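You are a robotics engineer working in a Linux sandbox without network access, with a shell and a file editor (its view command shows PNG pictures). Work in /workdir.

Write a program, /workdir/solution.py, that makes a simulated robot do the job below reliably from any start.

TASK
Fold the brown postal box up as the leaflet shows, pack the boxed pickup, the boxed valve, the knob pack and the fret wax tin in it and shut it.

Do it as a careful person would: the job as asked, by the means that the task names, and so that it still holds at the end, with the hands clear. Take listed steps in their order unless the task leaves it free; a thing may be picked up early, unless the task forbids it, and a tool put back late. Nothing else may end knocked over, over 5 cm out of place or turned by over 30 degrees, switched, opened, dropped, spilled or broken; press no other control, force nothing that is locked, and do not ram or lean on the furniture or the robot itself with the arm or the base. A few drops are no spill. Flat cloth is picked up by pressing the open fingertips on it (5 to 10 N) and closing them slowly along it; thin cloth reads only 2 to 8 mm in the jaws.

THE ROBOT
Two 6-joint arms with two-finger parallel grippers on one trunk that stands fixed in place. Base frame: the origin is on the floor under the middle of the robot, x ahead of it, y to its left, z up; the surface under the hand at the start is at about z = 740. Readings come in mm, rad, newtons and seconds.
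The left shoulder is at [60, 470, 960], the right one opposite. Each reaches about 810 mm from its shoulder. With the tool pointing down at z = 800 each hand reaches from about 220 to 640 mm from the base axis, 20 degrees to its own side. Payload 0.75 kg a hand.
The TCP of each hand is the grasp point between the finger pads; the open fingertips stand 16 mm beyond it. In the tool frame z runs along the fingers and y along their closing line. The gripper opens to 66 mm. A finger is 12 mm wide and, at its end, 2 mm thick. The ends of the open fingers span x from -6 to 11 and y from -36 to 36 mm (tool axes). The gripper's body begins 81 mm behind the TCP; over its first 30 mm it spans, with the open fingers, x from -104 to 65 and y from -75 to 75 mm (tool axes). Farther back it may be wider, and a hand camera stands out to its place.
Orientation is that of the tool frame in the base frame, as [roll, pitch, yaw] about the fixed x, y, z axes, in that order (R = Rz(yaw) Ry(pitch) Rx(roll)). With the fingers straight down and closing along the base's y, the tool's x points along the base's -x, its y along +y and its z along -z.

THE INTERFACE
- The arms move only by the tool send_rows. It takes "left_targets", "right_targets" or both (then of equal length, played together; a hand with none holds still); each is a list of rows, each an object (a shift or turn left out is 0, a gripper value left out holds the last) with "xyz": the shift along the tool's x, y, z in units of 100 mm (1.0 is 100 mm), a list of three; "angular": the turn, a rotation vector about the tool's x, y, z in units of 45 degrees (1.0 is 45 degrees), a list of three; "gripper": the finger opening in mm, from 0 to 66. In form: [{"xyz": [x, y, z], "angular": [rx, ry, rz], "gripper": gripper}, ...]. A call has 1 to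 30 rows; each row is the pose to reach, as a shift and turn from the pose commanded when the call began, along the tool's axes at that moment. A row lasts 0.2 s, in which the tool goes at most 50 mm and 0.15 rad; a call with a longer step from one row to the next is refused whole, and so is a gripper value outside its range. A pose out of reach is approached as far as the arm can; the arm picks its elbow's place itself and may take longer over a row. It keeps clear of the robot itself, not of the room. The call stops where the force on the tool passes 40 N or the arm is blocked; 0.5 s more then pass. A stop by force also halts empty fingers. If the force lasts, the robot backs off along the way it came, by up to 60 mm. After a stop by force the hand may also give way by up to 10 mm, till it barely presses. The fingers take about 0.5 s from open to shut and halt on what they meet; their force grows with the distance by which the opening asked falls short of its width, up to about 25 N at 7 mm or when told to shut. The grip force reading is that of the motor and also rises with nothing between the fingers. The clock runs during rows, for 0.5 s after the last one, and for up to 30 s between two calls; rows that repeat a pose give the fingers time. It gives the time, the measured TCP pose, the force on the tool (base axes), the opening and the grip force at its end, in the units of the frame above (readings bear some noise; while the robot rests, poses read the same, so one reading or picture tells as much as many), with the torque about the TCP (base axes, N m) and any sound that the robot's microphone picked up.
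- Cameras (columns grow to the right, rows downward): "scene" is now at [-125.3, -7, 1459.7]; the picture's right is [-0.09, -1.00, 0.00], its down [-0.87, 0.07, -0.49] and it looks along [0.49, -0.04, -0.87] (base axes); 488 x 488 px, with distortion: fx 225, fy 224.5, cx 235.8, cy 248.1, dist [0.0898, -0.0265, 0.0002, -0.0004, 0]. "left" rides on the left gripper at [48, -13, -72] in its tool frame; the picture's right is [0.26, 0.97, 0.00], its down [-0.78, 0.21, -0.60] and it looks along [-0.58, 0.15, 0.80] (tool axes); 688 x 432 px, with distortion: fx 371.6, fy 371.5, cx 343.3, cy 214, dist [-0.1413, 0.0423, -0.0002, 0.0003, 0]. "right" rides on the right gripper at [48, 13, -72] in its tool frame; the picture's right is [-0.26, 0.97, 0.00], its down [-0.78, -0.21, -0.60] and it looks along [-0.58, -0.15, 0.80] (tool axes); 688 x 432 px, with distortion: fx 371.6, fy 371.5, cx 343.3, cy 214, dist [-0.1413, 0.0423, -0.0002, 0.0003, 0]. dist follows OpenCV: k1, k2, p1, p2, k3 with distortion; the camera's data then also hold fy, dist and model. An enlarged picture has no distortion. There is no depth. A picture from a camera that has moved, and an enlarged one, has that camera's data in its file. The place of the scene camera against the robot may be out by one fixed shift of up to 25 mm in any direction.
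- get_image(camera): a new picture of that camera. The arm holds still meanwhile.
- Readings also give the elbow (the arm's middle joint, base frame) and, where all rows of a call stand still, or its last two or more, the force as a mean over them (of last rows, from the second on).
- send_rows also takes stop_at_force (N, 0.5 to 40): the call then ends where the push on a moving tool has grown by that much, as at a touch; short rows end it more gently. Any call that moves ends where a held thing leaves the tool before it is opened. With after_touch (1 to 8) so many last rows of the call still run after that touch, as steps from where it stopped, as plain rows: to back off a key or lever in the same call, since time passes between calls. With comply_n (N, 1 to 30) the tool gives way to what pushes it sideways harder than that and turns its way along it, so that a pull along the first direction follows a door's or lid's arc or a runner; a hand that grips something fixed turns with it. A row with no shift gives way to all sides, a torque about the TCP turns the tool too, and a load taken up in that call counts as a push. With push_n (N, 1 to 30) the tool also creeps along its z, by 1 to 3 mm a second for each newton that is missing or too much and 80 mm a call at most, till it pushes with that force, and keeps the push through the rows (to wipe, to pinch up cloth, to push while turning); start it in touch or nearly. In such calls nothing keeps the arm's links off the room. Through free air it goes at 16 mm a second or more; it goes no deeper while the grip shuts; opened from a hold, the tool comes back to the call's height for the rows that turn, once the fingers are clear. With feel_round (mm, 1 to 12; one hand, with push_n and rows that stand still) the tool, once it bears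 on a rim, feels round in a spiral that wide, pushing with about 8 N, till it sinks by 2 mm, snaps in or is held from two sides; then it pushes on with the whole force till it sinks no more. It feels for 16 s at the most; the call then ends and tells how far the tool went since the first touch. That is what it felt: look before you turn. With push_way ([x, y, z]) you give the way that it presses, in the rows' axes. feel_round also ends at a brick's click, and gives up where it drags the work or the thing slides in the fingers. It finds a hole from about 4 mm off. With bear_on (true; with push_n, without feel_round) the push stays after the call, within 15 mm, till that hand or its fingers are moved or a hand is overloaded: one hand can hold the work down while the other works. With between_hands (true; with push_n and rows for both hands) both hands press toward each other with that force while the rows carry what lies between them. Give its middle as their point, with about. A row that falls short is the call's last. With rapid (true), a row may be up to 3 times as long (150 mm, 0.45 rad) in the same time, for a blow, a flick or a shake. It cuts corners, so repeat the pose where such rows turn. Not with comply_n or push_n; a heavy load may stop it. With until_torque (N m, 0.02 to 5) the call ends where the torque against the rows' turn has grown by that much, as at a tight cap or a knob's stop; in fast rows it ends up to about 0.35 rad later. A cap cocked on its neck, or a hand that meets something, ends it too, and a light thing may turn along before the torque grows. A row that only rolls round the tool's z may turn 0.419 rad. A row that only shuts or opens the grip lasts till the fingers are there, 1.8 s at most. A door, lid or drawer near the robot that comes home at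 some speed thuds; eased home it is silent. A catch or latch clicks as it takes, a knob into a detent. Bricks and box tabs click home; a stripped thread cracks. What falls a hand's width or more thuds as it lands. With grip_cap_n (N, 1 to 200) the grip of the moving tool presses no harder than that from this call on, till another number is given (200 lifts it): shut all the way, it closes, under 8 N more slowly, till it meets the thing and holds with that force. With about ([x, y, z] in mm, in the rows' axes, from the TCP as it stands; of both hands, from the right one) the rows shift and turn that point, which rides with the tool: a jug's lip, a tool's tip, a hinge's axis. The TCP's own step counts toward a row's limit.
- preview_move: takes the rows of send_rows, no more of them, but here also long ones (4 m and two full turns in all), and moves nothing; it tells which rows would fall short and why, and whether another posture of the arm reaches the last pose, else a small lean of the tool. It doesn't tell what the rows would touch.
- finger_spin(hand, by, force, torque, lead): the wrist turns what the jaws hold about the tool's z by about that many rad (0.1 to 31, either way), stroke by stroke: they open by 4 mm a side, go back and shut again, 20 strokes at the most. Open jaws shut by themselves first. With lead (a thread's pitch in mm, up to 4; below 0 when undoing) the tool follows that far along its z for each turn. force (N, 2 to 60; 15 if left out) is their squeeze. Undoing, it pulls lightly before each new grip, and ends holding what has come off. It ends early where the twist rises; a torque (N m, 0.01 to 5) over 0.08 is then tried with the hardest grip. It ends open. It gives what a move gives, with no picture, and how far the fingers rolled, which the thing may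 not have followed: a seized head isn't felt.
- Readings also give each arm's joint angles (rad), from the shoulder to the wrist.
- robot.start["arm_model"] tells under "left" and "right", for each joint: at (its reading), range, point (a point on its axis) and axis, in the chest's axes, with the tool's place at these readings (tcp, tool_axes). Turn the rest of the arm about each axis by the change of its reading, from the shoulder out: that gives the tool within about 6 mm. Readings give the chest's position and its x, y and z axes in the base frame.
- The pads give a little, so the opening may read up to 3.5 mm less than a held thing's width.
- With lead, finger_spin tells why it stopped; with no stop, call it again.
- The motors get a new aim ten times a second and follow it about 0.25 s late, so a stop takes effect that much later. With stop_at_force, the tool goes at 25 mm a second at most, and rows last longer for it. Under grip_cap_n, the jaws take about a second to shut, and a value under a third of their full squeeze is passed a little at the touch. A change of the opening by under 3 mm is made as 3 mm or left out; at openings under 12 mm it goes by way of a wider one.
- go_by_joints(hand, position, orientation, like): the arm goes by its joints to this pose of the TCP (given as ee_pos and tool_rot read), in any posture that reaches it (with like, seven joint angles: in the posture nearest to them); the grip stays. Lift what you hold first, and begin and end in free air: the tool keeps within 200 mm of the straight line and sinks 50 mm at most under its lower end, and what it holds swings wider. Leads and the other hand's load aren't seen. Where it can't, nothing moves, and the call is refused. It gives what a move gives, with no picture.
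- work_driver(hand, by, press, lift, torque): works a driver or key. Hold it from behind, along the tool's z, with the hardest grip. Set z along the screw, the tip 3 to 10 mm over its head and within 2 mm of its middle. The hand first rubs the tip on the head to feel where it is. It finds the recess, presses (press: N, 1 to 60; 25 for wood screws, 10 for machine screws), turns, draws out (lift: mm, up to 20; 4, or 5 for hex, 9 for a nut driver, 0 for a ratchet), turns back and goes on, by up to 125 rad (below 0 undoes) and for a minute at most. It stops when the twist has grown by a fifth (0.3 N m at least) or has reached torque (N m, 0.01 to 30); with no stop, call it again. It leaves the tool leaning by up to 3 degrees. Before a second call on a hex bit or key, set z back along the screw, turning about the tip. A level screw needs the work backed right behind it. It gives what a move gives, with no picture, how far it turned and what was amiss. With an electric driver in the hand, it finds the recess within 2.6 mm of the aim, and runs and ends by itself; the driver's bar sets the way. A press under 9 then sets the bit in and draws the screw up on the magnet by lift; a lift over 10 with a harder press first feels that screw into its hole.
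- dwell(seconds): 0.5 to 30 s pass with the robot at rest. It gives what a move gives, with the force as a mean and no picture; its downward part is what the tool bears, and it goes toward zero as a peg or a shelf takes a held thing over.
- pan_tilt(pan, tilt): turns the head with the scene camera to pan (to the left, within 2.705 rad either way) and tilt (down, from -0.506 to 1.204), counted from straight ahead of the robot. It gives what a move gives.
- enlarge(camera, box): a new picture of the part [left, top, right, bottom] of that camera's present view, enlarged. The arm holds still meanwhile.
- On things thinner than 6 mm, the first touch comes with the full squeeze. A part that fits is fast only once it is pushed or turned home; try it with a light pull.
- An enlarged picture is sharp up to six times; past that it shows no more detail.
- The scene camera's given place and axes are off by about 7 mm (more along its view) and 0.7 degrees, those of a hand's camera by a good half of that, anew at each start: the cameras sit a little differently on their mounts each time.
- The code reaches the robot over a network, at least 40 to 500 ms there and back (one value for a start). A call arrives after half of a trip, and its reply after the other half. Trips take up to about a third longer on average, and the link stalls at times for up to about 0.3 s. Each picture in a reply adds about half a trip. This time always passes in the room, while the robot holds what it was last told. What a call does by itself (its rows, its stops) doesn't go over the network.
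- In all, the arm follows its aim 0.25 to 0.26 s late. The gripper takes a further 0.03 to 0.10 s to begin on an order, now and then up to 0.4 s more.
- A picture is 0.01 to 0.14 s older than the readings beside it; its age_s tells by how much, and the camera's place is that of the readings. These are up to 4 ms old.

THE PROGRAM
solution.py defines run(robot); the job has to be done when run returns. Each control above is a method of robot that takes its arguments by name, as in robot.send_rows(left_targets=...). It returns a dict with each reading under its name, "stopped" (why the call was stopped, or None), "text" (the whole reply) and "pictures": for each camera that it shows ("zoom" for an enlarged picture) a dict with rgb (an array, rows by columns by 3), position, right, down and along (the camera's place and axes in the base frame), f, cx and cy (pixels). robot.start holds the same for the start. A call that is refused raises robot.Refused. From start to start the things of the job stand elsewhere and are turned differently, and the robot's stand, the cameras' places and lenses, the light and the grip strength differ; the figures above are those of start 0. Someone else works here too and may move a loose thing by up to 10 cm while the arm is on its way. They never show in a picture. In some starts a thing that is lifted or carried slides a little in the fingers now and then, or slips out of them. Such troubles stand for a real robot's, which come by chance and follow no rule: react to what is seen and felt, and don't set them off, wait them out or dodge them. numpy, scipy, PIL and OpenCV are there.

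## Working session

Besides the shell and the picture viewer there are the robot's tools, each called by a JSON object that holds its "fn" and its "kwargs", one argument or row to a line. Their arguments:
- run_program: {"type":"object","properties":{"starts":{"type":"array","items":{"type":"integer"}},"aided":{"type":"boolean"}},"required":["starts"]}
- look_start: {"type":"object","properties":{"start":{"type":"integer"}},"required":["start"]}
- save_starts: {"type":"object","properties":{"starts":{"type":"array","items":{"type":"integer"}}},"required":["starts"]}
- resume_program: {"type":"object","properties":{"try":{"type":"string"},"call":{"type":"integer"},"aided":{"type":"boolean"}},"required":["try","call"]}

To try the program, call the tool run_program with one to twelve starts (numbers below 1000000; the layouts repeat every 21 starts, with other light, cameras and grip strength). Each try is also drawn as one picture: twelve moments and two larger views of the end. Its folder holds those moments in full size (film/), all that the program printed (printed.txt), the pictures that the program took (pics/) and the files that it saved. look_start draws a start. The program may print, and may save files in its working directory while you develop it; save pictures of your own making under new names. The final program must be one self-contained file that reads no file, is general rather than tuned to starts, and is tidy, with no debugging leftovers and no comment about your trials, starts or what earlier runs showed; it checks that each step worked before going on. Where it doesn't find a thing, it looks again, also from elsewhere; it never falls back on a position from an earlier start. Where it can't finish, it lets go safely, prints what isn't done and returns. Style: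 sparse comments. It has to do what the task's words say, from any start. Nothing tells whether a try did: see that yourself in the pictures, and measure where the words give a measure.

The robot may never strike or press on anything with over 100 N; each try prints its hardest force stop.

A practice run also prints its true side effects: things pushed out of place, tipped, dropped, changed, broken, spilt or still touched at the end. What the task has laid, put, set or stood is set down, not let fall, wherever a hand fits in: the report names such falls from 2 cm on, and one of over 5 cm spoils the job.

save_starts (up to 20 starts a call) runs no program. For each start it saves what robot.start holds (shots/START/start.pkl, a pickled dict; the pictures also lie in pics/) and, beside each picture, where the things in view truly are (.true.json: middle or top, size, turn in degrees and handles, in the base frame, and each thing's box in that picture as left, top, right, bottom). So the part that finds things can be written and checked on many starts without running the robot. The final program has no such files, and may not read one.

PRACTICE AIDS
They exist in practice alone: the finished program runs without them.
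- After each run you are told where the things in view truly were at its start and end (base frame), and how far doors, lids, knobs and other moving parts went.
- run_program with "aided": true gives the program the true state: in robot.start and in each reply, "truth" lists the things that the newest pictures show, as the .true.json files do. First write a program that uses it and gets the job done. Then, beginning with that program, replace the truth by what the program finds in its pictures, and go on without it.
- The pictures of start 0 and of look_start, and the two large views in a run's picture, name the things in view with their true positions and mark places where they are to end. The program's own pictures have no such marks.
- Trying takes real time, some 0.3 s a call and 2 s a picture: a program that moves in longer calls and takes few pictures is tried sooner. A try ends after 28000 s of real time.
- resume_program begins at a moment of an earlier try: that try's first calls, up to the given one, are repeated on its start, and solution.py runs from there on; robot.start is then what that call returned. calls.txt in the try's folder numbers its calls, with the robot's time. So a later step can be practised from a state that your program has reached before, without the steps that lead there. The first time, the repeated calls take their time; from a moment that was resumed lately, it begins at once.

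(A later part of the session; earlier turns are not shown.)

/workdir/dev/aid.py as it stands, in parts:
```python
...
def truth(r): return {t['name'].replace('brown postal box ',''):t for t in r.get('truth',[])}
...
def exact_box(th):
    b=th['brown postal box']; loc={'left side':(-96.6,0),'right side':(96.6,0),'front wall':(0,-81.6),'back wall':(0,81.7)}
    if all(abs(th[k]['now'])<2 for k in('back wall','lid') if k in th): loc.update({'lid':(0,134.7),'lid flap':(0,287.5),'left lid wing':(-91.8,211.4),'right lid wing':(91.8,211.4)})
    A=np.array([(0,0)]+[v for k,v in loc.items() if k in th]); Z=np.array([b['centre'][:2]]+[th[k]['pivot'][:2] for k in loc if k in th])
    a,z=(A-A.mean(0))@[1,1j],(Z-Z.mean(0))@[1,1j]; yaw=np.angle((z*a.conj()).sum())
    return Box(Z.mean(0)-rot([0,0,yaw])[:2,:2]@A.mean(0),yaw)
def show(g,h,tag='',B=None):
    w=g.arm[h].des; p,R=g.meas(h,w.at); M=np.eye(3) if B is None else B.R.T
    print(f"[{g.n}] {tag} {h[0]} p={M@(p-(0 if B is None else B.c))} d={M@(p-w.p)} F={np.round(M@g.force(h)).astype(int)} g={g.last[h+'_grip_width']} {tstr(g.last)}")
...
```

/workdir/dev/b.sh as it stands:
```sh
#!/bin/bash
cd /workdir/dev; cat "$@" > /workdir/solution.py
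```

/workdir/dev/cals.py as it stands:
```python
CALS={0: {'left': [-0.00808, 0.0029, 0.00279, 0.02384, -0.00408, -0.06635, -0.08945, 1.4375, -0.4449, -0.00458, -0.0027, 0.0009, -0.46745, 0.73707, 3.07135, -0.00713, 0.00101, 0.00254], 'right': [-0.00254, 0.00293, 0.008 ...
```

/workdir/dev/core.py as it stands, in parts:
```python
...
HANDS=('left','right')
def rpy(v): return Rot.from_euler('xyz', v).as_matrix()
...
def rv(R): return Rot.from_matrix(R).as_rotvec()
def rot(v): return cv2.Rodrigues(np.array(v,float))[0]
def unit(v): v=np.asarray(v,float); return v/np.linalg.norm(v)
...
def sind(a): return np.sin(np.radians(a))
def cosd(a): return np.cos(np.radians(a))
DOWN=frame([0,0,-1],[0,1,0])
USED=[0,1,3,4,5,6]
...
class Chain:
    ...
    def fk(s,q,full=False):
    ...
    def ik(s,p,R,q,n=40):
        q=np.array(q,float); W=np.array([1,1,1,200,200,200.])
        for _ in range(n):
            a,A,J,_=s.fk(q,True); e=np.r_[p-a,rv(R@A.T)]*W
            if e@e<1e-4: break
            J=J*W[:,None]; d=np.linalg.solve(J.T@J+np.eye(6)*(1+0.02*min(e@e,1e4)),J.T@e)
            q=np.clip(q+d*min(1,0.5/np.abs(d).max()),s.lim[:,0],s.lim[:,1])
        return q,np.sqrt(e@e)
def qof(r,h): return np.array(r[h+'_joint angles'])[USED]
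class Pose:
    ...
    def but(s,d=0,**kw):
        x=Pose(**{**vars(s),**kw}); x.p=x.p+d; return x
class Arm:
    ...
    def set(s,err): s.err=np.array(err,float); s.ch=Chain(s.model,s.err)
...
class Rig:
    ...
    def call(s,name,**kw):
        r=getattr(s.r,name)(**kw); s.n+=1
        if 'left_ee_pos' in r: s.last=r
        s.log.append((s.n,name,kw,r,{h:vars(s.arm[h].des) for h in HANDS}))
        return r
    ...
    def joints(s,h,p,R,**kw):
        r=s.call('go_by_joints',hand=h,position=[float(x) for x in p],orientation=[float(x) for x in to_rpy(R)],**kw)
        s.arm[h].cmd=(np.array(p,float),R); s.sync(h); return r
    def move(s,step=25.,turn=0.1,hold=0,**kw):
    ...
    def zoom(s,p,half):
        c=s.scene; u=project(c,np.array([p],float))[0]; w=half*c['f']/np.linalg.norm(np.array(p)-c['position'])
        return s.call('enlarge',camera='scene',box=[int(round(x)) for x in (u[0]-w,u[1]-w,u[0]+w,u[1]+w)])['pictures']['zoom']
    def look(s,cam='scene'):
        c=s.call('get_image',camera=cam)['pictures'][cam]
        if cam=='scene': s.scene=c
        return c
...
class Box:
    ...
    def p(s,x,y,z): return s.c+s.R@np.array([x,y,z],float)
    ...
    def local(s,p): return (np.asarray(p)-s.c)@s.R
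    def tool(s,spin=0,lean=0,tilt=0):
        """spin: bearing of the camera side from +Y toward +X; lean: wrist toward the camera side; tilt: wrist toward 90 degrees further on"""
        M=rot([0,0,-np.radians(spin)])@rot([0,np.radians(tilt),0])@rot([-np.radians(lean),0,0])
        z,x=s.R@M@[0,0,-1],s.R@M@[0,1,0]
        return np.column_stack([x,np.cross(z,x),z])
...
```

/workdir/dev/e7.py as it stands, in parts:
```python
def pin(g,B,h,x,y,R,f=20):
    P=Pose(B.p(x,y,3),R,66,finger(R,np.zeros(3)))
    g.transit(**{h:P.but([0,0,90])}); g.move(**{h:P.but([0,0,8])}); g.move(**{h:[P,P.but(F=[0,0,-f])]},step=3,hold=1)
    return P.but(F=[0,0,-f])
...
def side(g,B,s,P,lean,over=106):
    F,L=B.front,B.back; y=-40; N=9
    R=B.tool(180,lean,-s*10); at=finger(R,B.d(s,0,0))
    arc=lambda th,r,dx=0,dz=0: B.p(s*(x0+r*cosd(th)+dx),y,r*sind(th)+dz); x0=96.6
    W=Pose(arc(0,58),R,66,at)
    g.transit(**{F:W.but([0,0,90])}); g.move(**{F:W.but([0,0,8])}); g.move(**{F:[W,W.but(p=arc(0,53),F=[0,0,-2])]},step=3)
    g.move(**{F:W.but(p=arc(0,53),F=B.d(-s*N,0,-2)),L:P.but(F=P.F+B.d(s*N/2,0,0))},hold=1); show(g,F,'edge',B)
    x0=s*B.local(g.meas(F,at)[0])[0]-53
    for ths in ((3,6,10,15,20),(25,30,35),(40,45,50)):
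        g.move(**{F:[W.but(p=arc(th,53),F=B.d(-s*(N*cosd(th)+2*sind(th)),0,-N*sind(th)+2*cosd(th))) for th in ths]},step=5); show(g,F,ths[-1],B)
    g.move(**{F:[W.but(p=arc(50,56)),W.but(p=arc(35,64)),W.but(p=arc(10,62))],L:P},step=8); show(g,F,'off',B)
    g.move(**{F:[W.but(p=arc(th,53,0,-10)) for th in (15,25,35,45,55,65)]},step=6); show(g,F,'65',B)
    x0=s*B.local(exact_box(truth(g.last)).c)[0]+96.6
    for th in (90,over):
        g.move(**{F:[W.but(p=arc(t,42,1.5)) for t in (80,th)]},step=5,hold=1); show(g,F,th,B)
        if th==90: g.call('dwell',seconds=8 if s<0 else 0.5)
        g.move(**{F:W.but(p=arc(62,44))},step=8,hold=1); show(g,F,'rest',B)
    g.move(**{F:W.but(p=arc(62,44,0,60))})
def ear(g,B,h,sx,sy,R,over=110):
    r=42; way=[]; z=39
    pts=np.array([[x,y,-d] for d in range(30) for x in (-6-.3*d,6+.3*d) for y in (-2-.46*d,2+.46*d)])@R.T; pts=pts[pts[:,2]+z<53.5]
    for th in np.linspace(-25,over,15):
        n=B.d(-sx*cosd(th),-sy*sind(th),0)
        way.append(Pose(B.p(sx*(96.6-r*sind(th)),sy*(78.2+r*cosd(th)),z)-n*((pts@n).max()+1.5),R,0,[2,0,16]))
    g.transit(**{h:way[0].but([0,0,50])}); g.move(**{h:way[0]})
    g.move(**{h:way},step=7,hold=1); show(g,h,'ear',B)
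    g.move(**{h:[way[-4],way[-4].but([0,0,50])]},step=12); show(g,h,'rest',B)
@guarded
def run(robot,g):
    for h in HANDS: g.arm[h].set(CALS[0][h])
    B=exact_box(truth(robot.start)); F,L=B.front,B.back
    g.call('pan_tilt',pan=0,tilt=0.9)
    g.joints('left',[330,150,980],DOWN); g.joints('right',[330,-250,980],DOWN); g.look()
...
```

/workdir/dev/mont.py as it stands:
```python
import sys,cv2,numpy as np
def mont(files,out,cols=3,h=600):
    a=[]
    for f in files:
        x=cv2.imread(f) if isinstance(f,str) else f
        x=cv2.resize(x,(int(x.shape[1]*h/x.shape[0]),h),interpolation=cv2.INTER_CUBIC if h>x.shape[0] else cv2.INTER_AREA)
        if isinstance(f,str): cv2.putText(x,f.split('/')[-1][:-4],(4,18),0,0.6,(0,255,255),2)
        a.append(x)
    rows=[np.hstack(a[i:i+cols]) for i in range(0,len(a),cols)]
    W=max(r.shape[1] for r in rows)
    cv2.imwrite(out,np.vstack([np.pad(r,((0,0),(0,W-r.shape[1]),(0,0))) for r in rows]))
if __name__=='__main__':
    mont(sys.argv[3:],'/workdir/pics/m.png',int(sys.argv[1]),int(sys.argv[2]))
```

```bash
cd /workdir; head -20 runs/013_start0/printed.txt | cut -c1-110; ls runs/013_start0/pics/*zoom.png; cd dev; python3 mont.py 3 480 ../runs/013_start0/pics/*zoom.png
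```

```text
[7] pin l p=[ 2.2 29.6  3.4] d=[ 2.2 -0.4  0.4] F=[ 5 -6 20] g=65.9 box=437,-86,741,2,0 
[12] edge r p=[-148.4  -38.2    1.2] d=[1.2 1.8 1.2] F=[-17  -8  13] g=65.9 box=437,-85,741,2,0 
[13] 20 r p=[-146.   -39.5   13.1] d=[-0.8  0.5 -5. ] F=[-14   1  -7] g=65.9 box=437,-85,741,3,0 Ls=13
[14] 35 r p=[-141.6  -39.8   25.2] d=[-2.8  0.2 -5.2] F=[-14  -1  -4] g=65.9 box=437,-85,741,3,0 Ls=27
[15] 50 r p=[-131.2  -39.4   39. ] d=[-1.7  0.6 -1.6] F=[-14  -1   2] g=65.9 box=438,-84,741,3,0 Ls=46
[16] off r p=[-156.2  -40.1   10.8] d=[ 0.2 -0.1  0. ] F=[1 0 3] g=65.9 box=438,-84,741,3,0 Ls=19
[17] 65 r p=[-124.5  -39.2   36. ] d=[-6.7  0.8 -2. ] F=[-8 -2 -2] g=65.9 box=438,-84,741,3,0 Ls=54
[18] 90 r p=[-101.8  -38.4   40.9] d=[-4.5  1.6 -1.1] F=[-10  -5   4] g=65.9 box=438,-84,741,3,0 Ls=82
[20] rest r p=[-117.3  -40.    37.2] d=[-0.8 -0.  -1.6] F=[ 5  5 -5] g=65.9 box=438,-84,741,3,0 Ls=63
[21] 106 r p=[-90.  -38.8  39.3] d=[-4.2  1.2 -1.1] F=[-9 -5  4] g=65.9 box=438,-84,741,3,0 Ls=100
[22] rest r p=[-116.6  -41.3   36.2] d=[-0.1 -1.3 -2.6] F=[ 5  5 -4] g=65.9 box=438,-84,741,3,0 Ls=65
[28] edge r p=[149.3 -43.    1. ] d=[-0.3 -3.   1. ] F=[12  0 -4] g=65.9 box=437,-84,741,2,0 Ls=52
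[29] 20 r p=[143.7 -45.6  15.6] d=[-2.3 -5.6 -2.5] F=[26  4 -3] g=65.9 box=435,-85,741,2,0 Ls=52 Rs=16
[30] 35 r p=[138.5 -45.3  29.1] d=[-1.2 -5.3 -1.3] F=[24  3 -1] g=65.9 box=434,-85,741,1,0 Ls=52 Rs=31
[31] 50 r p=[129.6 -46.6  39.8] d=[-0.8 -6.6 -0.8] F=[20  1  1] g=65.9 box=434,-85,741,1,0 Ls=52 Rs=48
[32] off r p=[157.1 -41.9   7.5] d=[-0.2 -1.9 -3.3] F=[-14  -6   2] g=65.9 box=434,-85,741,1,0 Ls=52 Rs=20
[33] 65 r p=[120.8 -40.9  36.1] d=[ 2.1 -0.9 -2. ] F=[17  7 -4] g=65.9 box=434,-85,741,1,0 Ls=52 Rs=58
[34] 90 r p=[ 98.9 -40.8  43.5] d=[ 4.2 -0.8  1.5] F=[15  5 -3] g=65.9 box=434,-85,741,1,0 Ls=52 Rs=83
[36] rest r p=[114.7 -42.2  36.6] d=[ 0.8 -2.2 -2.3] F=[-9 -4  1] g=65.9 box=434,-85,741,1,0 Ls=52 Rs=64
[37] 106 r p=[ 87.7 -42.9  40.6] d=[ 4.5 -2.9  0.3] F=[14  5 -4] g=65.9 box=434,-85,741,1,0 Ls=52 Rs=101
runs/013_start0/pics/052_zoom.png
runs/013_start0/pics/064_zoom.png
runs/013_start0/pics/083_zoom.png
```

View /workdir/pics/m.png

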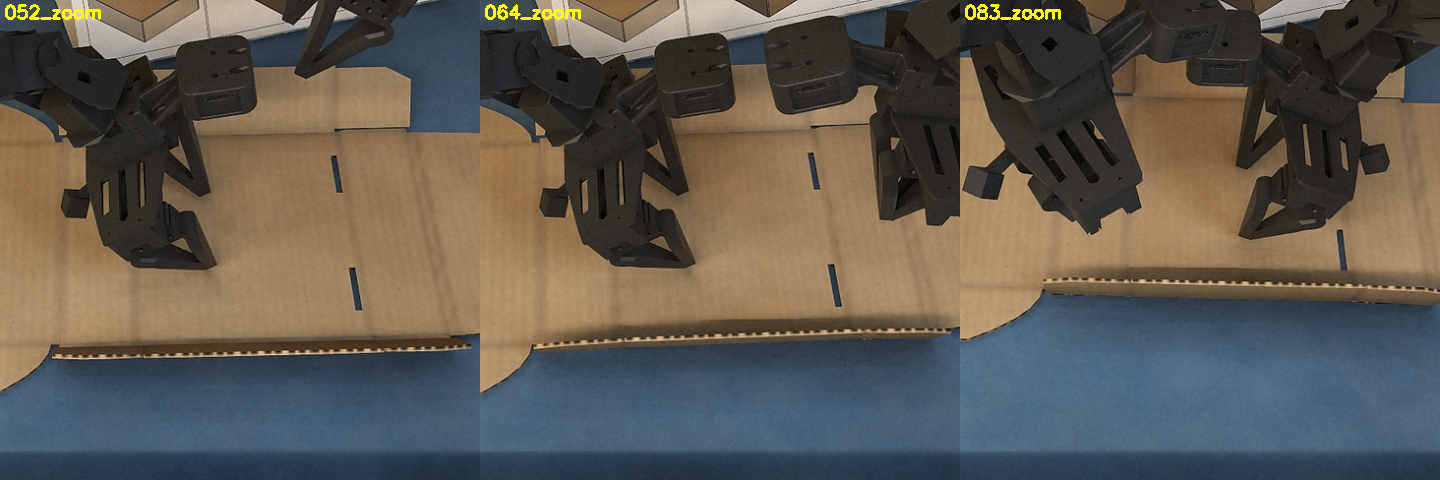

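```bash
cd /workdir/dev; head -24 ../runs/013_start0/calls.txt | cut -c1-100 | tail -12; python3 - <<'E'
s=open('e7.py').read()
s=s[:s.index("    x0=s*B.local(exact_box")]+'''    x0=s*B.local(exact_box(truth(g.last)).c)[0]+96.6
    cur=65
    for th,t in over:
        g.move(**{F:[W.but(p=arc(a,42,1.5*sind(a),-1.5*cosd(a))) for a in np.arange(80,th+1,10)]},step=8,hold=1); show(g,F,th,B)
        if t: g.call('dwell',seconds=t)
        g.move(**{F:[W.but(p=arc(a,42,1.5)) for a in np.arange(th-10,60,-15)]+[W.but(p=arc(30,62))]},step=12); show(g,F,f'rest {t}',B)
        if t: g.call('dwell',seconds=20); show(g,F,'later',B)
        g.move(**{F:[W.but(p=arc(th,53,0,-10)) for th in (35,45,55,65)]},step=8)
    g.move(**{F:W.but(p=arc(62,44,0,60))})
@guarded
def run(robot,g):
    for h in HANDS: g.arm[h].set(CALS[0][h])
    B=exact_box(truth(robot.start)); F,L=B.front,B.back
    g.call('pan_tilt',pan=0,tilt=0.9)
    g.joints('left',[330,150,980],DOWN); g.joints('right',[330,-250,980],DOWN); g.look()
    P=pin(g,B,L,0,45,B.tool(0,40)); show(g,L,'pin',B)
    for s,lean,o in ((-1,20,[(100,0),(100,0),(100,0),(100,10),(100,30),(100,30),(130,0)]),(1,30,[(120,0),(140,0),(160,0),(170,0),(170,10)])):
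        g.look(); side(g,exact_box(truth(g.last)),s,P,lean,o)
    g.zoom(B.p(0,0,0),180)
'''
open('e8.py','w').write(s)
E
./b.sh core.py aid.py cals.py e8.py; python3 fake.py 0 | tail -2
```

```text
13 27.5 s send_rows
14 28.9 s send_rows
15 30.3 s send_rows
16 33.0 s send_rows
17 36.4 s send_rows
18 38.4 s send_rows
19 47.2 s dwell
20 48.8 s send_rows
21 51.2 s send_rows
22 53.0 s send_rows
23 54.5 s send_rows
24 54.8 s get_image
[70] rest 10 r p=[154.2 -40.5  36.2] d=[ 4.  -0.5  5.2] F=[1 0 0] g=65.9 box=436,-85,741,2,0 
[71] later r p=[154.2 -40.5  36.2] d=[ 4.  -0.5  5.2] F=[1 0 0] g=65.9 box=436,-85,741,2,0 
```

{"fn": "run_program", "kwargs": {
  "starts": [0],
  "aided": true
}}

```text
start 0: the program ran to its end; ended at 314 s after 74 calls; force stops 0; side effects: spares box is still touched; picture: runs/014_start0/film.png
truly, at the start (base frame, mm): brown postal box middle [436.0, -85.0, 741.0], turned 2.0 degrees; boxed pickup middle [492.0, -532.0, 752.0], turned 61.0 degrees; brown postal box inside top [436.0, -83.0, 743.0], turned 2.0 degrees; boxed valve middle [292.0, -380.0, 753.0], turned 47.0 degrees; knob pack middle [282.0, 264.0, 751.0], turned 91.0 degrees; fret wax tin middle [428.0, 317.0, 750.0], turned -113.0 degrees; brown postal box left lid wing middle [316.0, 125.0, 741.0], turned to 0.0 degrees (shut 90.0, open 0.0); brown postal box left back ear middle [309.0, 18.0, 741.0], turned to 0.0 degrees (shut 90.0, open 0.0); brown postal box lid middle [428.0, 126.0, 741.0], turned to 0.0 degrees (shut 90.0, open 0.0); brown postal box back wall middle [432.0, 23.0, 741.0], turned to -0.0 degrees (shut 90.0, open 0.0); brown postal box inner wall middle [443.0, -252.0, 741.0], turned to -0.0 degrees (shut 90.0,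 open 0.0); brown postal box wall top middle [442.0, -223.0, 741.0], turned to -0.0 degrees (shut 90.0, open 0.0); brown postal box lid flap middle [424.0, 225.0, 741.0], turned to 0.0 degrees (shut 90.0, open 0.0); brown postal box left side middle [313.0, -90.0, 741.0], turned to 0.0 degrees (shut 90.0, open 0.0); brown postal box front wall middle [440.0, -193.0, 741.0], turned to -0.0 degrees (shut 90.0, open 0.0); brown postal box right lid wing middle [540.0, 134.0, 741.0], turned to 0.0 degrees (shut 90.0, open 0.0)
truly, at the end (base frame, mm): brown postal box middle [435.0, -86.0, 741.0], turned 1.0 degrees; boxed pickup middle [492.0, -532.0, 752.0], turned 61.0 degrees; brown postal box inside top [435.0, -84.0, 743.0], turned 1.0 degrees; boxed valve middle [292.0, -380.0, 753.0], turned 47.0 degrees; knob pack middle [282.0, 264.0, 751.0], turned 91.0 degrees; fret wax tin middle [428.0, 317.0, 750.0], turned -113.0 degrees; brown postal box back wall middle [432.0, 23.0, 741.0], turned to 0.2 degrees (shut 90.0, open 0.0); brown postal box right side middle [534.0, -83.0, 768.0], turned to 84.8 degrees (shut 90.0, open 0.0); brown postal box right front ear middle [539.0, -191.0, 768.0], turned to -6.2 degrees (shut 90.0, open 0.0); brown postal box right back ear middle [534.0, 24.0, 768.0], turned to -6.2 degrees (shut 90.0, open 0.0); brown postal box left side middle [326.0, -88.0, 765.0], turned to 63.7 degrees (shut 90.0, open 0.0); brown postal box left back ear middle [324.0, 19.0, 765.0], turned to 0.0 degrees (shut 90.0, open 0.0); brown postal box front wall middle [437.0, -194.0, 742.0], turned to -0.0 degrees (shut 90.0, open 0.0); brown postal box lid middle [430.0, 126.0, 742.0], turned to -0.2 degrees (shut 90.0, open 0.0); brown postal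 box wall top middle [438.0, -224.0, 742.0], turned to -0.0 degrees (shut 90.0, open 0.0); brown postal box left front ear middle [329.0, -196.0, 765.0], turned to -0.0 degrees (shut 90.0, open 0.0)
truly, parts that move: brown postal box left lid wing turns from 90 (shut) to 0 (open) degrees: 0 at the start, 0 to 0 on the way, 0 at the end; brown postal box left back ear turns from 90 (shut) to 0 (open) degrees: 0 at the start, 0 to 0.1 on the way, 0 at the end; brown postal box lid turns from 90 (shut) to 0 (open) degrees: 0 at the start, -0.2 to 0 on the way, -0.2 at the end; brown postal box back wall turns from 90 (shut) to 0 (open) degrees: -0 at the start, -0 to 0.2 on the way, 0.2 at the end; brown postal box inner wall turns from 90 (shut) to 0 (open) degrees: -0 at the start, -0 to -0 on the way, -0 at the end; brown postal box wall top turns from 90 (shut) to 0 (open) degrees: -0 at the start, -0 to -0 on the way, -0 at the end; brown postal box lid flap turns from 90 (shut) to 0 (open) degrees: 0 at the start, 0 to 0 on the way, 0 at the end; brown postal box left side turns from 90 (shut) to 0 (open) degrees: 0 at the start, 0 to 125.5 on the way, 63.7 at the end
r p=[-150.   -40.3   32.8] d=[-1.7 -0.3  1.8] F=[ 2  2 -2] g=65.9 box=438,-84,741,3,0 Ls=55
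[37] 100 r p=[-91.7 -39.1  41.3] d=[-2.9  0.9 -0.3] F=[-9 -4  4] g=65.9 box=438,-84,741,3,0 Ls=94
[39] rest 30 r p=[-147.9  -39.5   30.9] d=[ 0.5  0.5 -0.1] F=[ 5  4 -4] g=65.9 box=439,-84,741,3,0 Ls=56
[40] later r p=[-149.4  -39.5   32.6] d=[-1.1  0.5  1.6] F=[ 3  3 -2] g=65.9 box=439,-84,741,3,0 Ls=56
[42] 130 r p=[-70.8 -38.   34.5] d=[-2.   2.   1.3] F=[-8 -4  5] g=65.9 box=439,-84,741,3,0 Ls=126
[43] rest 0 r p=[-147.8  -40.8   31.3] d=[ 0.6 -0.8  0.3] F=[ 5  4 -4] g=65.9 box=439,-84,741,3,0 Ls=64
[50] edge r p=[147.8 -44.    1.3] d=[-1.8 -4.   1.3] F=[10 -3 -3] g=65.9 box=437,-84,741,3,0 Ls=64
[51] 20 r p=[143.6 -45.9  15.1] d=[-1.  -5.9 -3. ] F=[26  3 -4] g=65.9 box=435,-85,741,2,0 Ls=64 Rs=16
[52] 35 r p=[137.3 -47.2  29.2] d=[-1.  -7.2 -1.2] F=[24  2 -2] g=65.9 box=435,-86,741,2,0 Ls=64 Rs=32
[53] 50 r p=[128.1 -47.6  40.8] d=[-0.8 -7.6  0.2] F=[21  1  2] g=65.9 box=435,-86,741,2,0 Ls=64 Rs=48
[54] off r p=[154.3 -40.6   7.7] d=[-1.6 -0.6 -3.1] F=[-13  -4   1] g=65.9 box=435,-86,741,2,0 Ls=64 Rs=20
[55] 65 r p=[118.6 -40.5  36.2] d=[ 1.4 -0.5 -1.8] F=[17  7 -4] g=65.9 box=435,-86,741,1,0 Ls=64 Rs=59
[56] 120 r p=[ 76.4 -39.1  41.6] d=[3.4 0.9 4.5] F=[13  5 -3] g=65.9 box=435,-86,741,1,0 Ls=64 Rs=114
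[57] rest 0 r p=[144.6 -40.3  28.4] d=[-1.8 -0.3 -2.6] F=[-13  -5   2] g=65.9 box=435,-86,741,1,0 Ls=64 Rs=57
[59] 140 r p=[ 66.  -41.2  32.2] d=[ 4.6 -1.2  4.1] F=[13  3 -3] g=65.9 box=435,-86,741,1,0 Ls=64 Rs=133
[60] rest 0 r p=[144.7 -40.7  27.5] d=[-1.6 -0.7 -3.5] F=[-13  -6   2] g=65.9 box=435,-86,741,1,0 Ls=64 Rs=68
[62] 160 r p=[ 64.8 -40.3  27.8] d=[11.1 -0.3 12. ] F=[ 7  0 10] g=65.9 box=435,-86,741,1,0 Ls=64 Rs=139 Rfe=-7 Rbe=-7
[63] rest 0 r p=[144.9 -41.6  27.8] d=[-1.4 -1.6 -3.2] F=[-12  -5   1] g=65.9 box=435,-86,741,1,0 Ls=64 Rs=74 Rfe=-1 Rbe=-1
[65] 170 r p=[ 64.4 -40.   25.6] d=[12.9  0.  16.9] F=[ 6 -1 13] g=65.9 box=435,-86,741,1,0 Ls=64 Rs=141 Rfe=-12 Rbe=-12
[66] rest 0 r p=[145.  -41.6  29.2] d=[-1.4 -1.6 -1.8] F=[-13  -6   1] g=65.9 box=435,-86,741,1,0 Ls=64 Rs=79 Rfe=-2 Rbe=-2
[68] 170 r p=[ 64.3 -40.2  24.9] d=[12.7 -0.2 16.2] F=[ 6 -2 15] g=65.9 box=435,-86,741,1,0 Ls=64 Rs=142 Rfe=-15 Rbe=-15
[70] rest 10 r p=[144.8 -40.7  28.3] d=[-1.6 -0.7 -2.7] F=[-13  -5   2] g=65.9 box=435,-86,741,1,0 Ls=64 Rs=85 Rfe=-6 Rbe=-6
[71] later r p=[146.5 -41.5  27.6] d=[ 0.1 -1.5 -3.4] F=[-5 -2  1] g=65.9 box=435,-86,741,1,0 Ls=64 Rs=85 Rfe=-6 Rbe=-6
```

```bash
cd /workdir; sed -E 's/ d=.*g=65.9//' runs/014_start0/printed.txt | cut -c1-110
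```

```text
[7] pin l p=[ 1.1 44.6  2.7] box=436,-85,741,2,0 
[12] edge r p=[-147.5  -39.2    1.5] box=437,-85,741,3,0 
[13] 20 r p=[-145.5  -40.4   12.1] box=437,-84,741,3,0 Ls=11
[14] 35 r p=[-141.   -40.6   23.8] box=438,-84,741,3,0 Ls=25
[15] 50 r p=[-131.9  -40.    37.9] box=438,-84,741,3,0 Ls=43
[16] off r p=[-155.9  -39.8   11.1] box=438,-84,741,3,0 Ls=18
[17] 65 r p=[-125.   -38.9   35.1] box=438,-84,741,3,0 Ls=53
[18] 100 r p=[-92.7 -37.8  41.9] box=438,-84,741,3,0 Ls=93
[19] rest 0 r p=[-147.5  -40.2   30.1] box=438,-84,741,3,0 Ls=46
[21] 100 r p=[-92.2 -38.5  40.8] box=438,-84,741,3,0 Ls=94
[22] rest 0 r p=[-148.1  -39.8   30.5] box=438,-84,741,3,0 Ls=48
[24] 100 r p=[-93.5 -38.8  40.4] box=438,-84,741,3,0 Ls=92
[25] rest 0 r p=[-148.1  -40.6   30.3] box=438,-84,741,3,0 Ls=50
[27] 100 r p=[-92.9 -38.5  41.5] box=438,-84,741,3,0 Ls=93
[29] rest 10 r p=[-148.4  -40.2   30.4] box=438,-84,741,3,0 Ls=55
[30] later r p=[-149.2  -39.8   33.1] box=438,-84,741,3,0 Ls=55
[32] 100 r p=[-92.4 -38.5  41.3] box=438,-84,741,3,0 Ls=93
[34] rest 30 r p=[-148.2  -40.7   29.9] box=438,-84,741,3,0 Ls=55
[35] later r p=[-150.   -40.3   32.8] box=438,-84,741,3,0 Ls=55
[37] 100 r p=[-91.7 -39.1  41.3] box=438,-84,741,3,0 Ls=94
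[39] rest 30 r p=[-147.9  -39.5   30.9] box=439,-84,741,3,0 Ls=56
[40] later r p=[-149.4  -39.5   32.6] box=439,-84,741,3,0 Ls=56
[42] 130 r p=[-70.8 -38.   34.5] box=439,-84,741,3,0 Ls=126
[43] rest 0 r p=[-147.8  -40.8   31.3] box=439,-84,741,3,0 Ls=64
[50] edge r p=[147.8 -44.    1.3] box=437,-84,741,3,0 Ls=64
[51] 20 r p=[143.6 -45.9  15.1] box=435,-85,741,2,0 Ls=64 Rs=16
[52] 35 r p=[137.3 -47.2  29.2] box=435,-86,741,2,0 Ls=64 Rs=32
[53] 50 r p=[128.1 -47.6  40.8] box=435,-86,741,2,0 Ls=64 Rs=48
[54] off r p=[154.3 -40.6   7.7] box=435,-86,741,2,0 Ls=64 Rs=20
[55] 65 r p=[118.6 -40.5  36.2] box=435,-86,741,1,0 Ls=64 Rs=59
[56] 120 r p=[ 76.4 -39.1  41.6] box=435,-86,741,1,0 Ls=64 Rs=114
[57] rest 0 r p=[144.6 -40.3  28.4] box=435,-86,741,1,0 Ls=64 Rs=57
[59] 140 r p=[ 66.  -41.2  32.2] box=435,-86,741,1,0 Ls=64 Rs=133
[60] rest 0 r p=[144.7 -40.7  27.5] box=435,-86,741,1,0 Ls=64 Rs=68
[62] 160 r p=[ 64.8 -40.3  27.8] box=435,-86,741,1,0 Ls=64 Rs=139 Rfe=-7 Rbe=-7
[63] rest 0 r p=[144.9 -41.6  27.8] box=435,-86,741,1,0 Ls=64 Rs=74 Rfe=-1 Rbe=-1
[65] 170 r p=[ 64.4 -40.   25.6] box=435,-86,741,1,0 Ls=64 Rs=141 Rfe=-12 Rbe=-12
[66] rest 0 r p=[145.  -41.6  29.2] box=435,-86,741,1,0 Ls=64 Rs=79 Rfe=-2 Rbe=-2
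[68] 170 r p=[ 64.3 -40.2  24.9] box=435,-86,741,1,0 Ls=64 Rs=142 Rfe=-15 Rbe=-15
[70] rest 10 r p=[144.8 -40.7  28.3] box=435,-86,741,1,0 Ls=64 Rs=85 Rfe=-6 Rbe=-6
[71] later r p=[146.5 -41.5  27.6] box=435,-86,741,1,0 Ls=64 Rs=85 Rfe=-6 Rbe=-6
```

```bash
cd /workdir/dev
cat > geo.py <<'E'
CARD=2.9
def both(half): return half+[(-x,y) for x,y in half[::-1]]
def panels():
    """name: parent, a point of its crease, the way it lies from there, outline"""
    P={'base':(None,(0,0),(0,1),both([(96.6,-81.6),(96.6,81.7)])),
       'front':('base',(0,-81.6),(0,-1),both([(98,-81.6),(98,-134.4)])),
       'top':('front',(0,-134.4),(0,-1),both([(94.5,-134.4),(94.2,-141.4)])),
       'inner':('top',(0,-141.4),(0,-1),both([(94.2,-141.4),(91.7,-193.4),(72,-193.4),(70,-196.3),(38,-196.3),(36,-193.4)])),
       'back':('base',(0,81.7),(0,1),both([(99.3,81.7),(99.3,134.7)])),
       'lid':('back',(0,134.7),(0,1),both([(92.4,134.7),(92.4,287.5)])),
       'flap':('lid',(0,287.5),(0,1),both([(87,287.5),(75,332.1)]))}
    for s in (-1,1):
        m=lambda pts,t=1:[(s*x,t*y) for x,y in pts]
        P['side',s]=('base',(s*96.6,0),(s,0),m([(96.6,-78.2),(149.7,-78.2),(149.7,78.2),(96.6,78.2)]))
        P['wing',s]=('lid',(s*91.8,0),(s,0),m([(92.4,140.6),(100.3,141.9),(109.6,148.2),(118.9,158.3),(127.9,172.5),(136.6,189.7),(136.6,263.2),(92.4,280.4)]))
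        for t in (-1,1): P['ear',s,t]=(('side',s),(0,t*78.2),(0,t),m([(99.3,78.2),(148,78.2),(148,118),(137,138.3),(99.3,138.3)],t))
    return P
PANELS=panels()
def placed(name,angles):
    """turn and shift that take a panel from the flat blank to its folded place, in box axes"""
    parent,(x,y),(u,v),_=PANELS[name]
    if parent is None: return np.eye(3),np.zeros(3)
    R,t=placed(parent,angles); Q=rot(np.radians(angles.get(name,0))*np.array([v,-u,0.])); o=np.array([x,y,CARD/2])
    return R@Q,t+R@(o-Q@o)
def spot(name,angles,x,y,z=CARD/2):
    R,t=placed(name,angles); return R@np.array([x,y,z],float)+t
E
cat > clear.py <<'E'
from scipy.spatial import cKDTree
def boxpts(x,y,z,s=7):
    g=[np.linspace(a,b,max(2,int(abs(b-a)/s)+2)) for a,b in (x,y,z)]; P=np.stack(np.meshgrid(*g,indexing='ij'),-1)
    m=np.ones(P.shape[:3],bool); m[1:-1,1:-1,1:-1]=False; return P[m]
BODY={'rail':boxpts((-28,28),(-77,77),(-125,-81)),'d405':np.vstack([boxpts((-111,-60),(-22,22),(-150,-94)),boxpts((-62,-20),(-16,16),(-160,-120))]),
      'body':boxpts((-32,32),(-42,42),(-225,-120)),'cam':np.vstack([boxpts((42,66),(-24,24),(-95,-68)),boxpts((25,45),(-15,15),(-105,-88))])}
def fingerpts(g):
    P=[]
    for d in np.arange(0,98,3.):
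        w=min(6+.3*d,29); a,b=.096*min(d,60),min(2+.46*d,25)
        for x in np.linspace(2-w,2+w,int(w/2)+2):
            for y in (a,b): P+=[(x,g/2+y,16-d),(x,-g/2-y,16-d)]
        for y in np.linspace(a,b,4)[1:-1]:
            for x in (2-w,2+w): P+=[(x,g/2+y,16-d),(x,-g/2-y,16-d)]
    return np.array(P)
def panelpts(name):
    import cv2
    poly=np.array(PANELS[name][3],np.float32); lo,hi=poly.min(0),poly.max(0)
    P=[(x,y) for x in np.arange(lo[0],hi[0],2.5) for y in np.arange(lo[1],hi[1],2.5) if cv2.pointPolygonTest(poly,(float(x),float(y)),False)>0]
    for a,b in zip(poly,np.roll(poly,1,0)): P+=list(np.linspace(a,b,int(np.linalg.norm(a-b)/1.5)+2))
    return np.c_[np.array(P),np.full(len(P),1.45)]
TREES={n:cKDTree(panelpts(n)) for n in PANELS}
def handpts(arm,q,g):
    p,R,J,pts=arm.ch.fk(q,True); D={k:v@R.T+p for k,v in BODY.items()}; D['fing']=fingerpts(g)@R.T+p
    a=unit(pts[4]-pts[2]); u=unit(np.cross(a,[0,0,1])); v=np.cross(a,u)
    D['fore']=np.array([pts[2]+(pts[4]-pts[2])*t+32*(u*np.cos(f)+v*np.sin(f)) for t in np.linspace(0.2,1.08,24) for f in np.arange(0,6.28,.4)])
    return D
def clearances(H,B,ang,out):
    def put(k,d):
        if d<out.get(k,1e9): out[k]=d
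    R_=np.vstack(list(H['right'].values())); lab=np.concatenate([[k]*len(v) for k,v in H['right'].items()]); T=cKDTree(R_)
    for k,v in H['left'].items():
        d,i=T.query(v,distance_upper_bound=30); j=d.argmin()
        if d[j]<25: put(f'HANDS l.{k}-r.{lab[i[j]]}',d[j])
    for h in H:
        for k,v in H[h].items():
            if k!='fing' and v[:,2].min()<772: put(f'{h[0]}.{k}-table',v[:,2].min()-740)
            d=np.hypot(np.maximum(v[:,0]-182,0),np.maximum(v[:,2]-833,0)).min()
            if d<30: put(f'{h[0]}.{k}-PLATE',d)
            d=(((610+(v[:,2]-740)*0.25)-v[:,0])+np.maximum(v[:,2]-1000,0)+np.maximum(abs(v[:,1]+50)-250,0)).min()
            if d<15: put(f'{h[0]}.{k}-leaflet',d)
            if B is None or v[:,2].min()>1020: continue
            loc=(v-B.c)@B.R
            for n in PANELS:
                R,t=placed(n,ang)
                if R[2,2]>.999 and t[2]<1: continue
                d=TREES[n].query((loc-t)@R,distance_upper_bound=15)[0].min()-1.45
                if d<(4 if k=='fing' else 10): put(f'{h[0]}.{k}-{"".join(map(str,n)) if isinstance(n,tuple) else n}',d)
E
cat > fake.py <<'E'
"""kinematic dry run of solution.py with clearance checks; the script keeps g.B and g.ang"""
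import sys,pickle,json,os
exec(open('/workdir/solution.py').read()); exec(open('/workdir/dev/clear.py').read())
V=len(sys.argv)>2; RIG=[]
_init=Rig.__init__
def _i(s,*a): _init(s,*a); RIG.append(s)
Rig.__init__=_i
_aim=Arm.aim
def _a(s,w):
    r=_aim(s,w); s.__dict__.setdefault('trace',[]).append((s.qd.copy(),w.grip)); return r
Arm.aim=_a
_mv=Rig.move
def _m(s,*a,**kw):
    for h in HANDS: s.arm[h].trace=[(s.arm[h].qd.copy(),s.arm[h].des.grip)]
    r=_mv(s,*a,**kw); out={}; n=max(len(s.arm[h].trace) for h in HANDS)
    for i in sorted(set(range(n-1,0,-2))):
        clearances({h:handpts(s.arm[h],*s.arm[h].trace[min(i,len(s.arm[h].trace)-1)]) for h in HANDS},getattr(s,'B',None),getattr(s,'ang',{}),out)
    msg=[f'{k}:{v:.0f}' for k,v in out.items()]
    for h in HANDS:
        Q=np.array([t[0] for t in s.arm[h].trace])
        if len(Q)>1:
            if Q[:,1].max()>1.12 or Q[:,2].min()<0.6: msg.append(f'{h[0]}.REACH {Q[:,1].max():.2f},{Q[:,2].min():.2f}')
            if abs(Q[:,4]).min()<0.2: msg.append(f'{h[0]}.SING {abs(Q[:,4]).min():.2f}')
            if abs(Q[:,5]).max()>2.8: msg.append(f'{h[0]}.ROLL')
            if abs(np.diff(Q,axis=0)).max()>0.25: msg.append(f'{h[0]}.JUMP {abs(np.diff(Q,axis=0)).max():.2f}')
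            s.last[h+'_joint angles']=np.insert(Q[-1],2,0); s.r.cur[h+'_joint angles']=s.last[h+'_joint angles']
    f=sys._getframe(1)
    while f.f_code.co_name in('transit','go'): f=f.f_back
    if msg: print(f'  #{s.n} {f.f_code.co_name}',' '.join(msg))
    return r
Rig.move=_m
if not V: show=lambda *a,**k:None
class Fake:
    class Refused(Exception): pass
    def __init__(s,n):
        s.start=pickle.load(open(f'/workdir/shots/{n}/start.pkl','rb')); s.start['truth']=json.load(open(f'/workdir/shots/{n}/pics/000_scene.true.json'))['things']
        s.cur=dict(s.start,text='t: 0'); s.ch={h:Chain(s.start['arm_model'][h]) for h in HANDS}
    def send_rows(s,**kw):
        for h in HANDS:
            p0,R0=np.zeros(3),np.eye(3)
            for r in kw.get(h+'_targets',[]):
                p,R=np.array(r['xyz'])*100,rot(np.array(r['angular'])*np.pi/4)
                if np.linalg.norm(p-p0)>50 or np.linalg.norm(rv(R@R0.T))>0.15: print('  ROW TOO LONG',np.linalg.norm(p-p0),np.linalg.norm(rv(R@R0.T)))
                p0,R0=p,R
        return dict(s.cur)
    def go_by_joints(s,hand,position,orientation,like=None):
        q,e=s.ch[hand].ik(np.array(position),rpy(orientation),qof(s.cur,hand) if like is None else np.array(like)[USED]); s.cur[hand+'_joint angles']=np.insert(q,2,0); return dict(s.cur)
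    def __getattr__(s,n):
        def f(**kw):
            r=dict(s.cur); r['pictures']=dict(r['pictures'],zoom=r['pictures']['scene']); return r
        return f
os.chdir('/tmp'); run(Fake(int(sys.argv[1])))
E
./b.sh core.py geo.py aid.py cals.py e7.py; time python3 fake.py 0
```

```text
  #10 side r.SING 0.19
  #11 side r.SING 0.17
  #12 side r.SING 0.18
  #13 side r.SING 0.18
  #16 side r.SING 0.19
  #17 side r.SING 0.19
  #25 side HANDS l.d405-r.fing:1 r.rail-leaflet:-2
  #26 side r.rail-leaflet:-23 r.fing-leaflet:-5 r.body-leaflet:15 r.REACH 1.14,0.71
  #27 side r.rail-leaflet:-25 r.body-leaflet:13 r.fing-leaflet:-7 r.REACH 1.15,0.74
  #28 side r.rail-leaflet:-20 r.fing-leaflet:-2 r.REACH 1.12,0.79
  #29 side r.rail-leaflet:-19 r.fing-leaflet:-1 r.REACH 1.12,0.79
  #30 side r.rail-leaflet:-9 r.fing-leaflet:9
  #31 side r.rail-leaflet:1
  #32 side r.rail-leaflet:-25 r.fing-leaflet:-7 r.body-leaflet:12 r.REACH 1.15,0.71
  #33 side r.rail-leaflet:-22 r.fing-leaflet:-4 r.REACH 1.15,0.71
  #41 ear r.rail-leaflet:8
  #42 ear r.rail-leaflet:-5
  #43 ear r.rail-leaflet:-1 HANDS l.d405-r.d405:9
  #44 ear HANDS l.d405-r.d405:11
  #47 ear HANDS l.d405-r.d405:9
  #48 ear HANDS l.d405-r.d405:11
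  #51 unpin HANDS l.d405-r.d405:13
  #57 ear l.rail-leaflet:15
  #58 ear l.rail-leaflet:15 HANDS l.d405-r.d405:21 HANDS l.rail-r.d405:23
  #60 ear HANDS l.d405-r.d405:21
  #62 ear HANDS l.d405-r.d405:1 HANDS l.rail-r.d405:24
  #63 ear HANDS l.d405-r.d405:1
real	0m3.905s
user	0m3.716s
sys	0m0.121s
```

```bash
cd /workdir/dev; python3 - <<'E'
exec(open('core.py').read())
ims=[]
for n in (1,7,19):
    c=pickle.load(open(f'../shots/{n}/start.pkl','rb'))['pictures']['scene']
    im=cv2.resize(c['rgb'][40:240,150:350,::-1],None,fx=3,fy=3,interpolation=cv2.INTER_CUBIC); ims.append(im)
cv2.imwrite('../pics/m.png',np.hstack(ims))
E
```

```text
(no output)
```

View /workdir/pics/m.png

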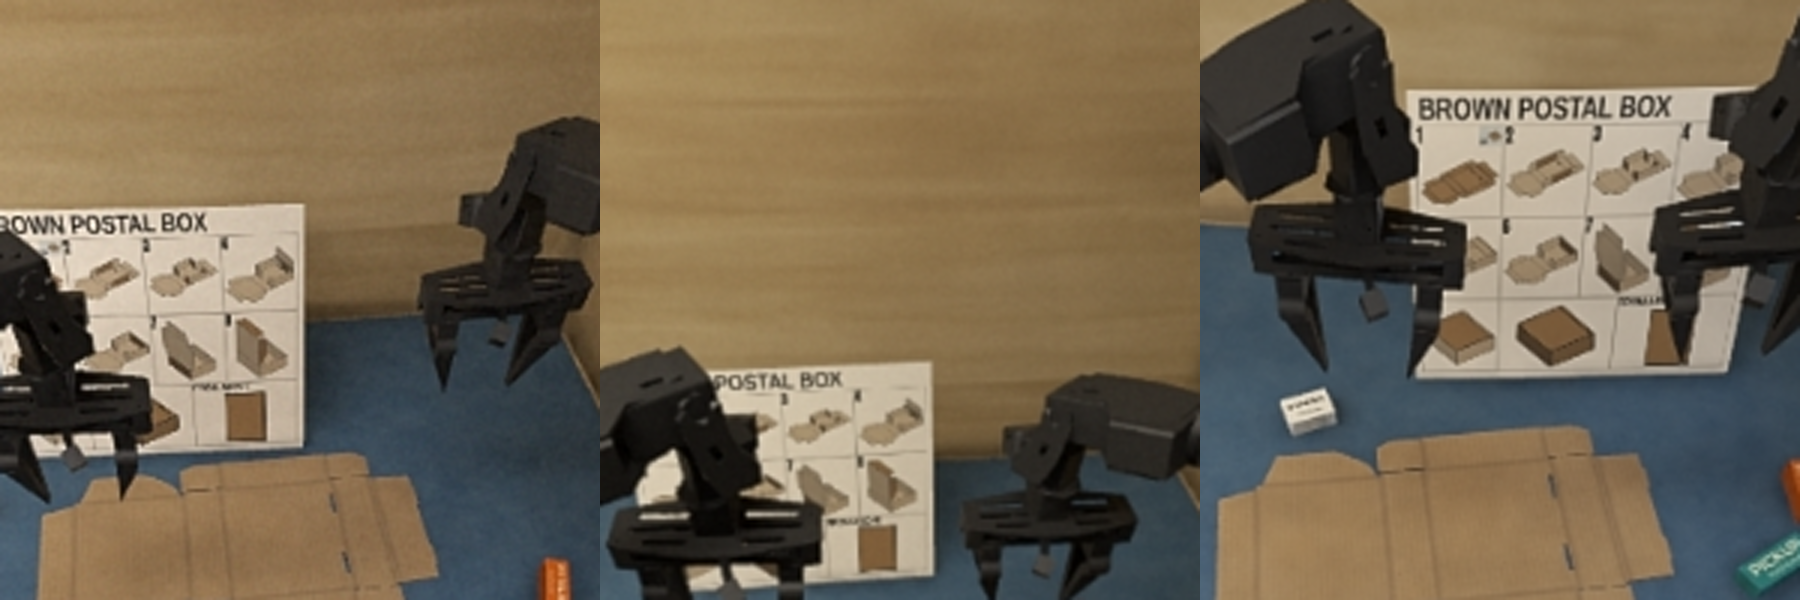

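```bash
cd /workdir/dev; python3 - <<'E'
exec(open('core.py').read())
def ray(c,u):
    u=(np.array(u,float)+.5)/3-.5+[150,40]; K=np.array([[c['f'],0,c['cx']],[0,c['fy'],c['cy']],[0,0,1]])
    x=cv2.undistortPoints(u.reshape(1,1,2),K,np.array(c['dist'])).ravel(); return x[0]*np.array(c['right'])+x[1]*np.array(c['down'])+c['along']
for n,a,b,t in ((1,(304,447),(200,452),(304,204)),(7,(334,575),(200,580),(331,363)),(19,(215,378),(528,373),(207,90))):
    c=pickle.load(open(f'../shots/{n}/start.pkl','rb'))['pictures']['scene']; o=np.array(c['position'])
    on=lambda u:o+ray(c,u)*(740-o[2])/ray(c,u)[2]
    A,B=on(a),on(b); e=unit(B-A); r=ray(c,t); T=o+r*((A-o)@e)/(r@e); print(n,A,B,T)
E
```

```text
1 [ 636.9 -150.3  740. ] [641.2   7.6 740. ] [ 794.5 -154.6  999.9]
7 [ 635.8 -165.4  740. ] [636.4  44.1 740. ] [ 840.4 -166.   978. ]
19 [631.5  72.2 740. ] [ 642.9 -350.1  740. ] [859.5  78.4 964.2]
```

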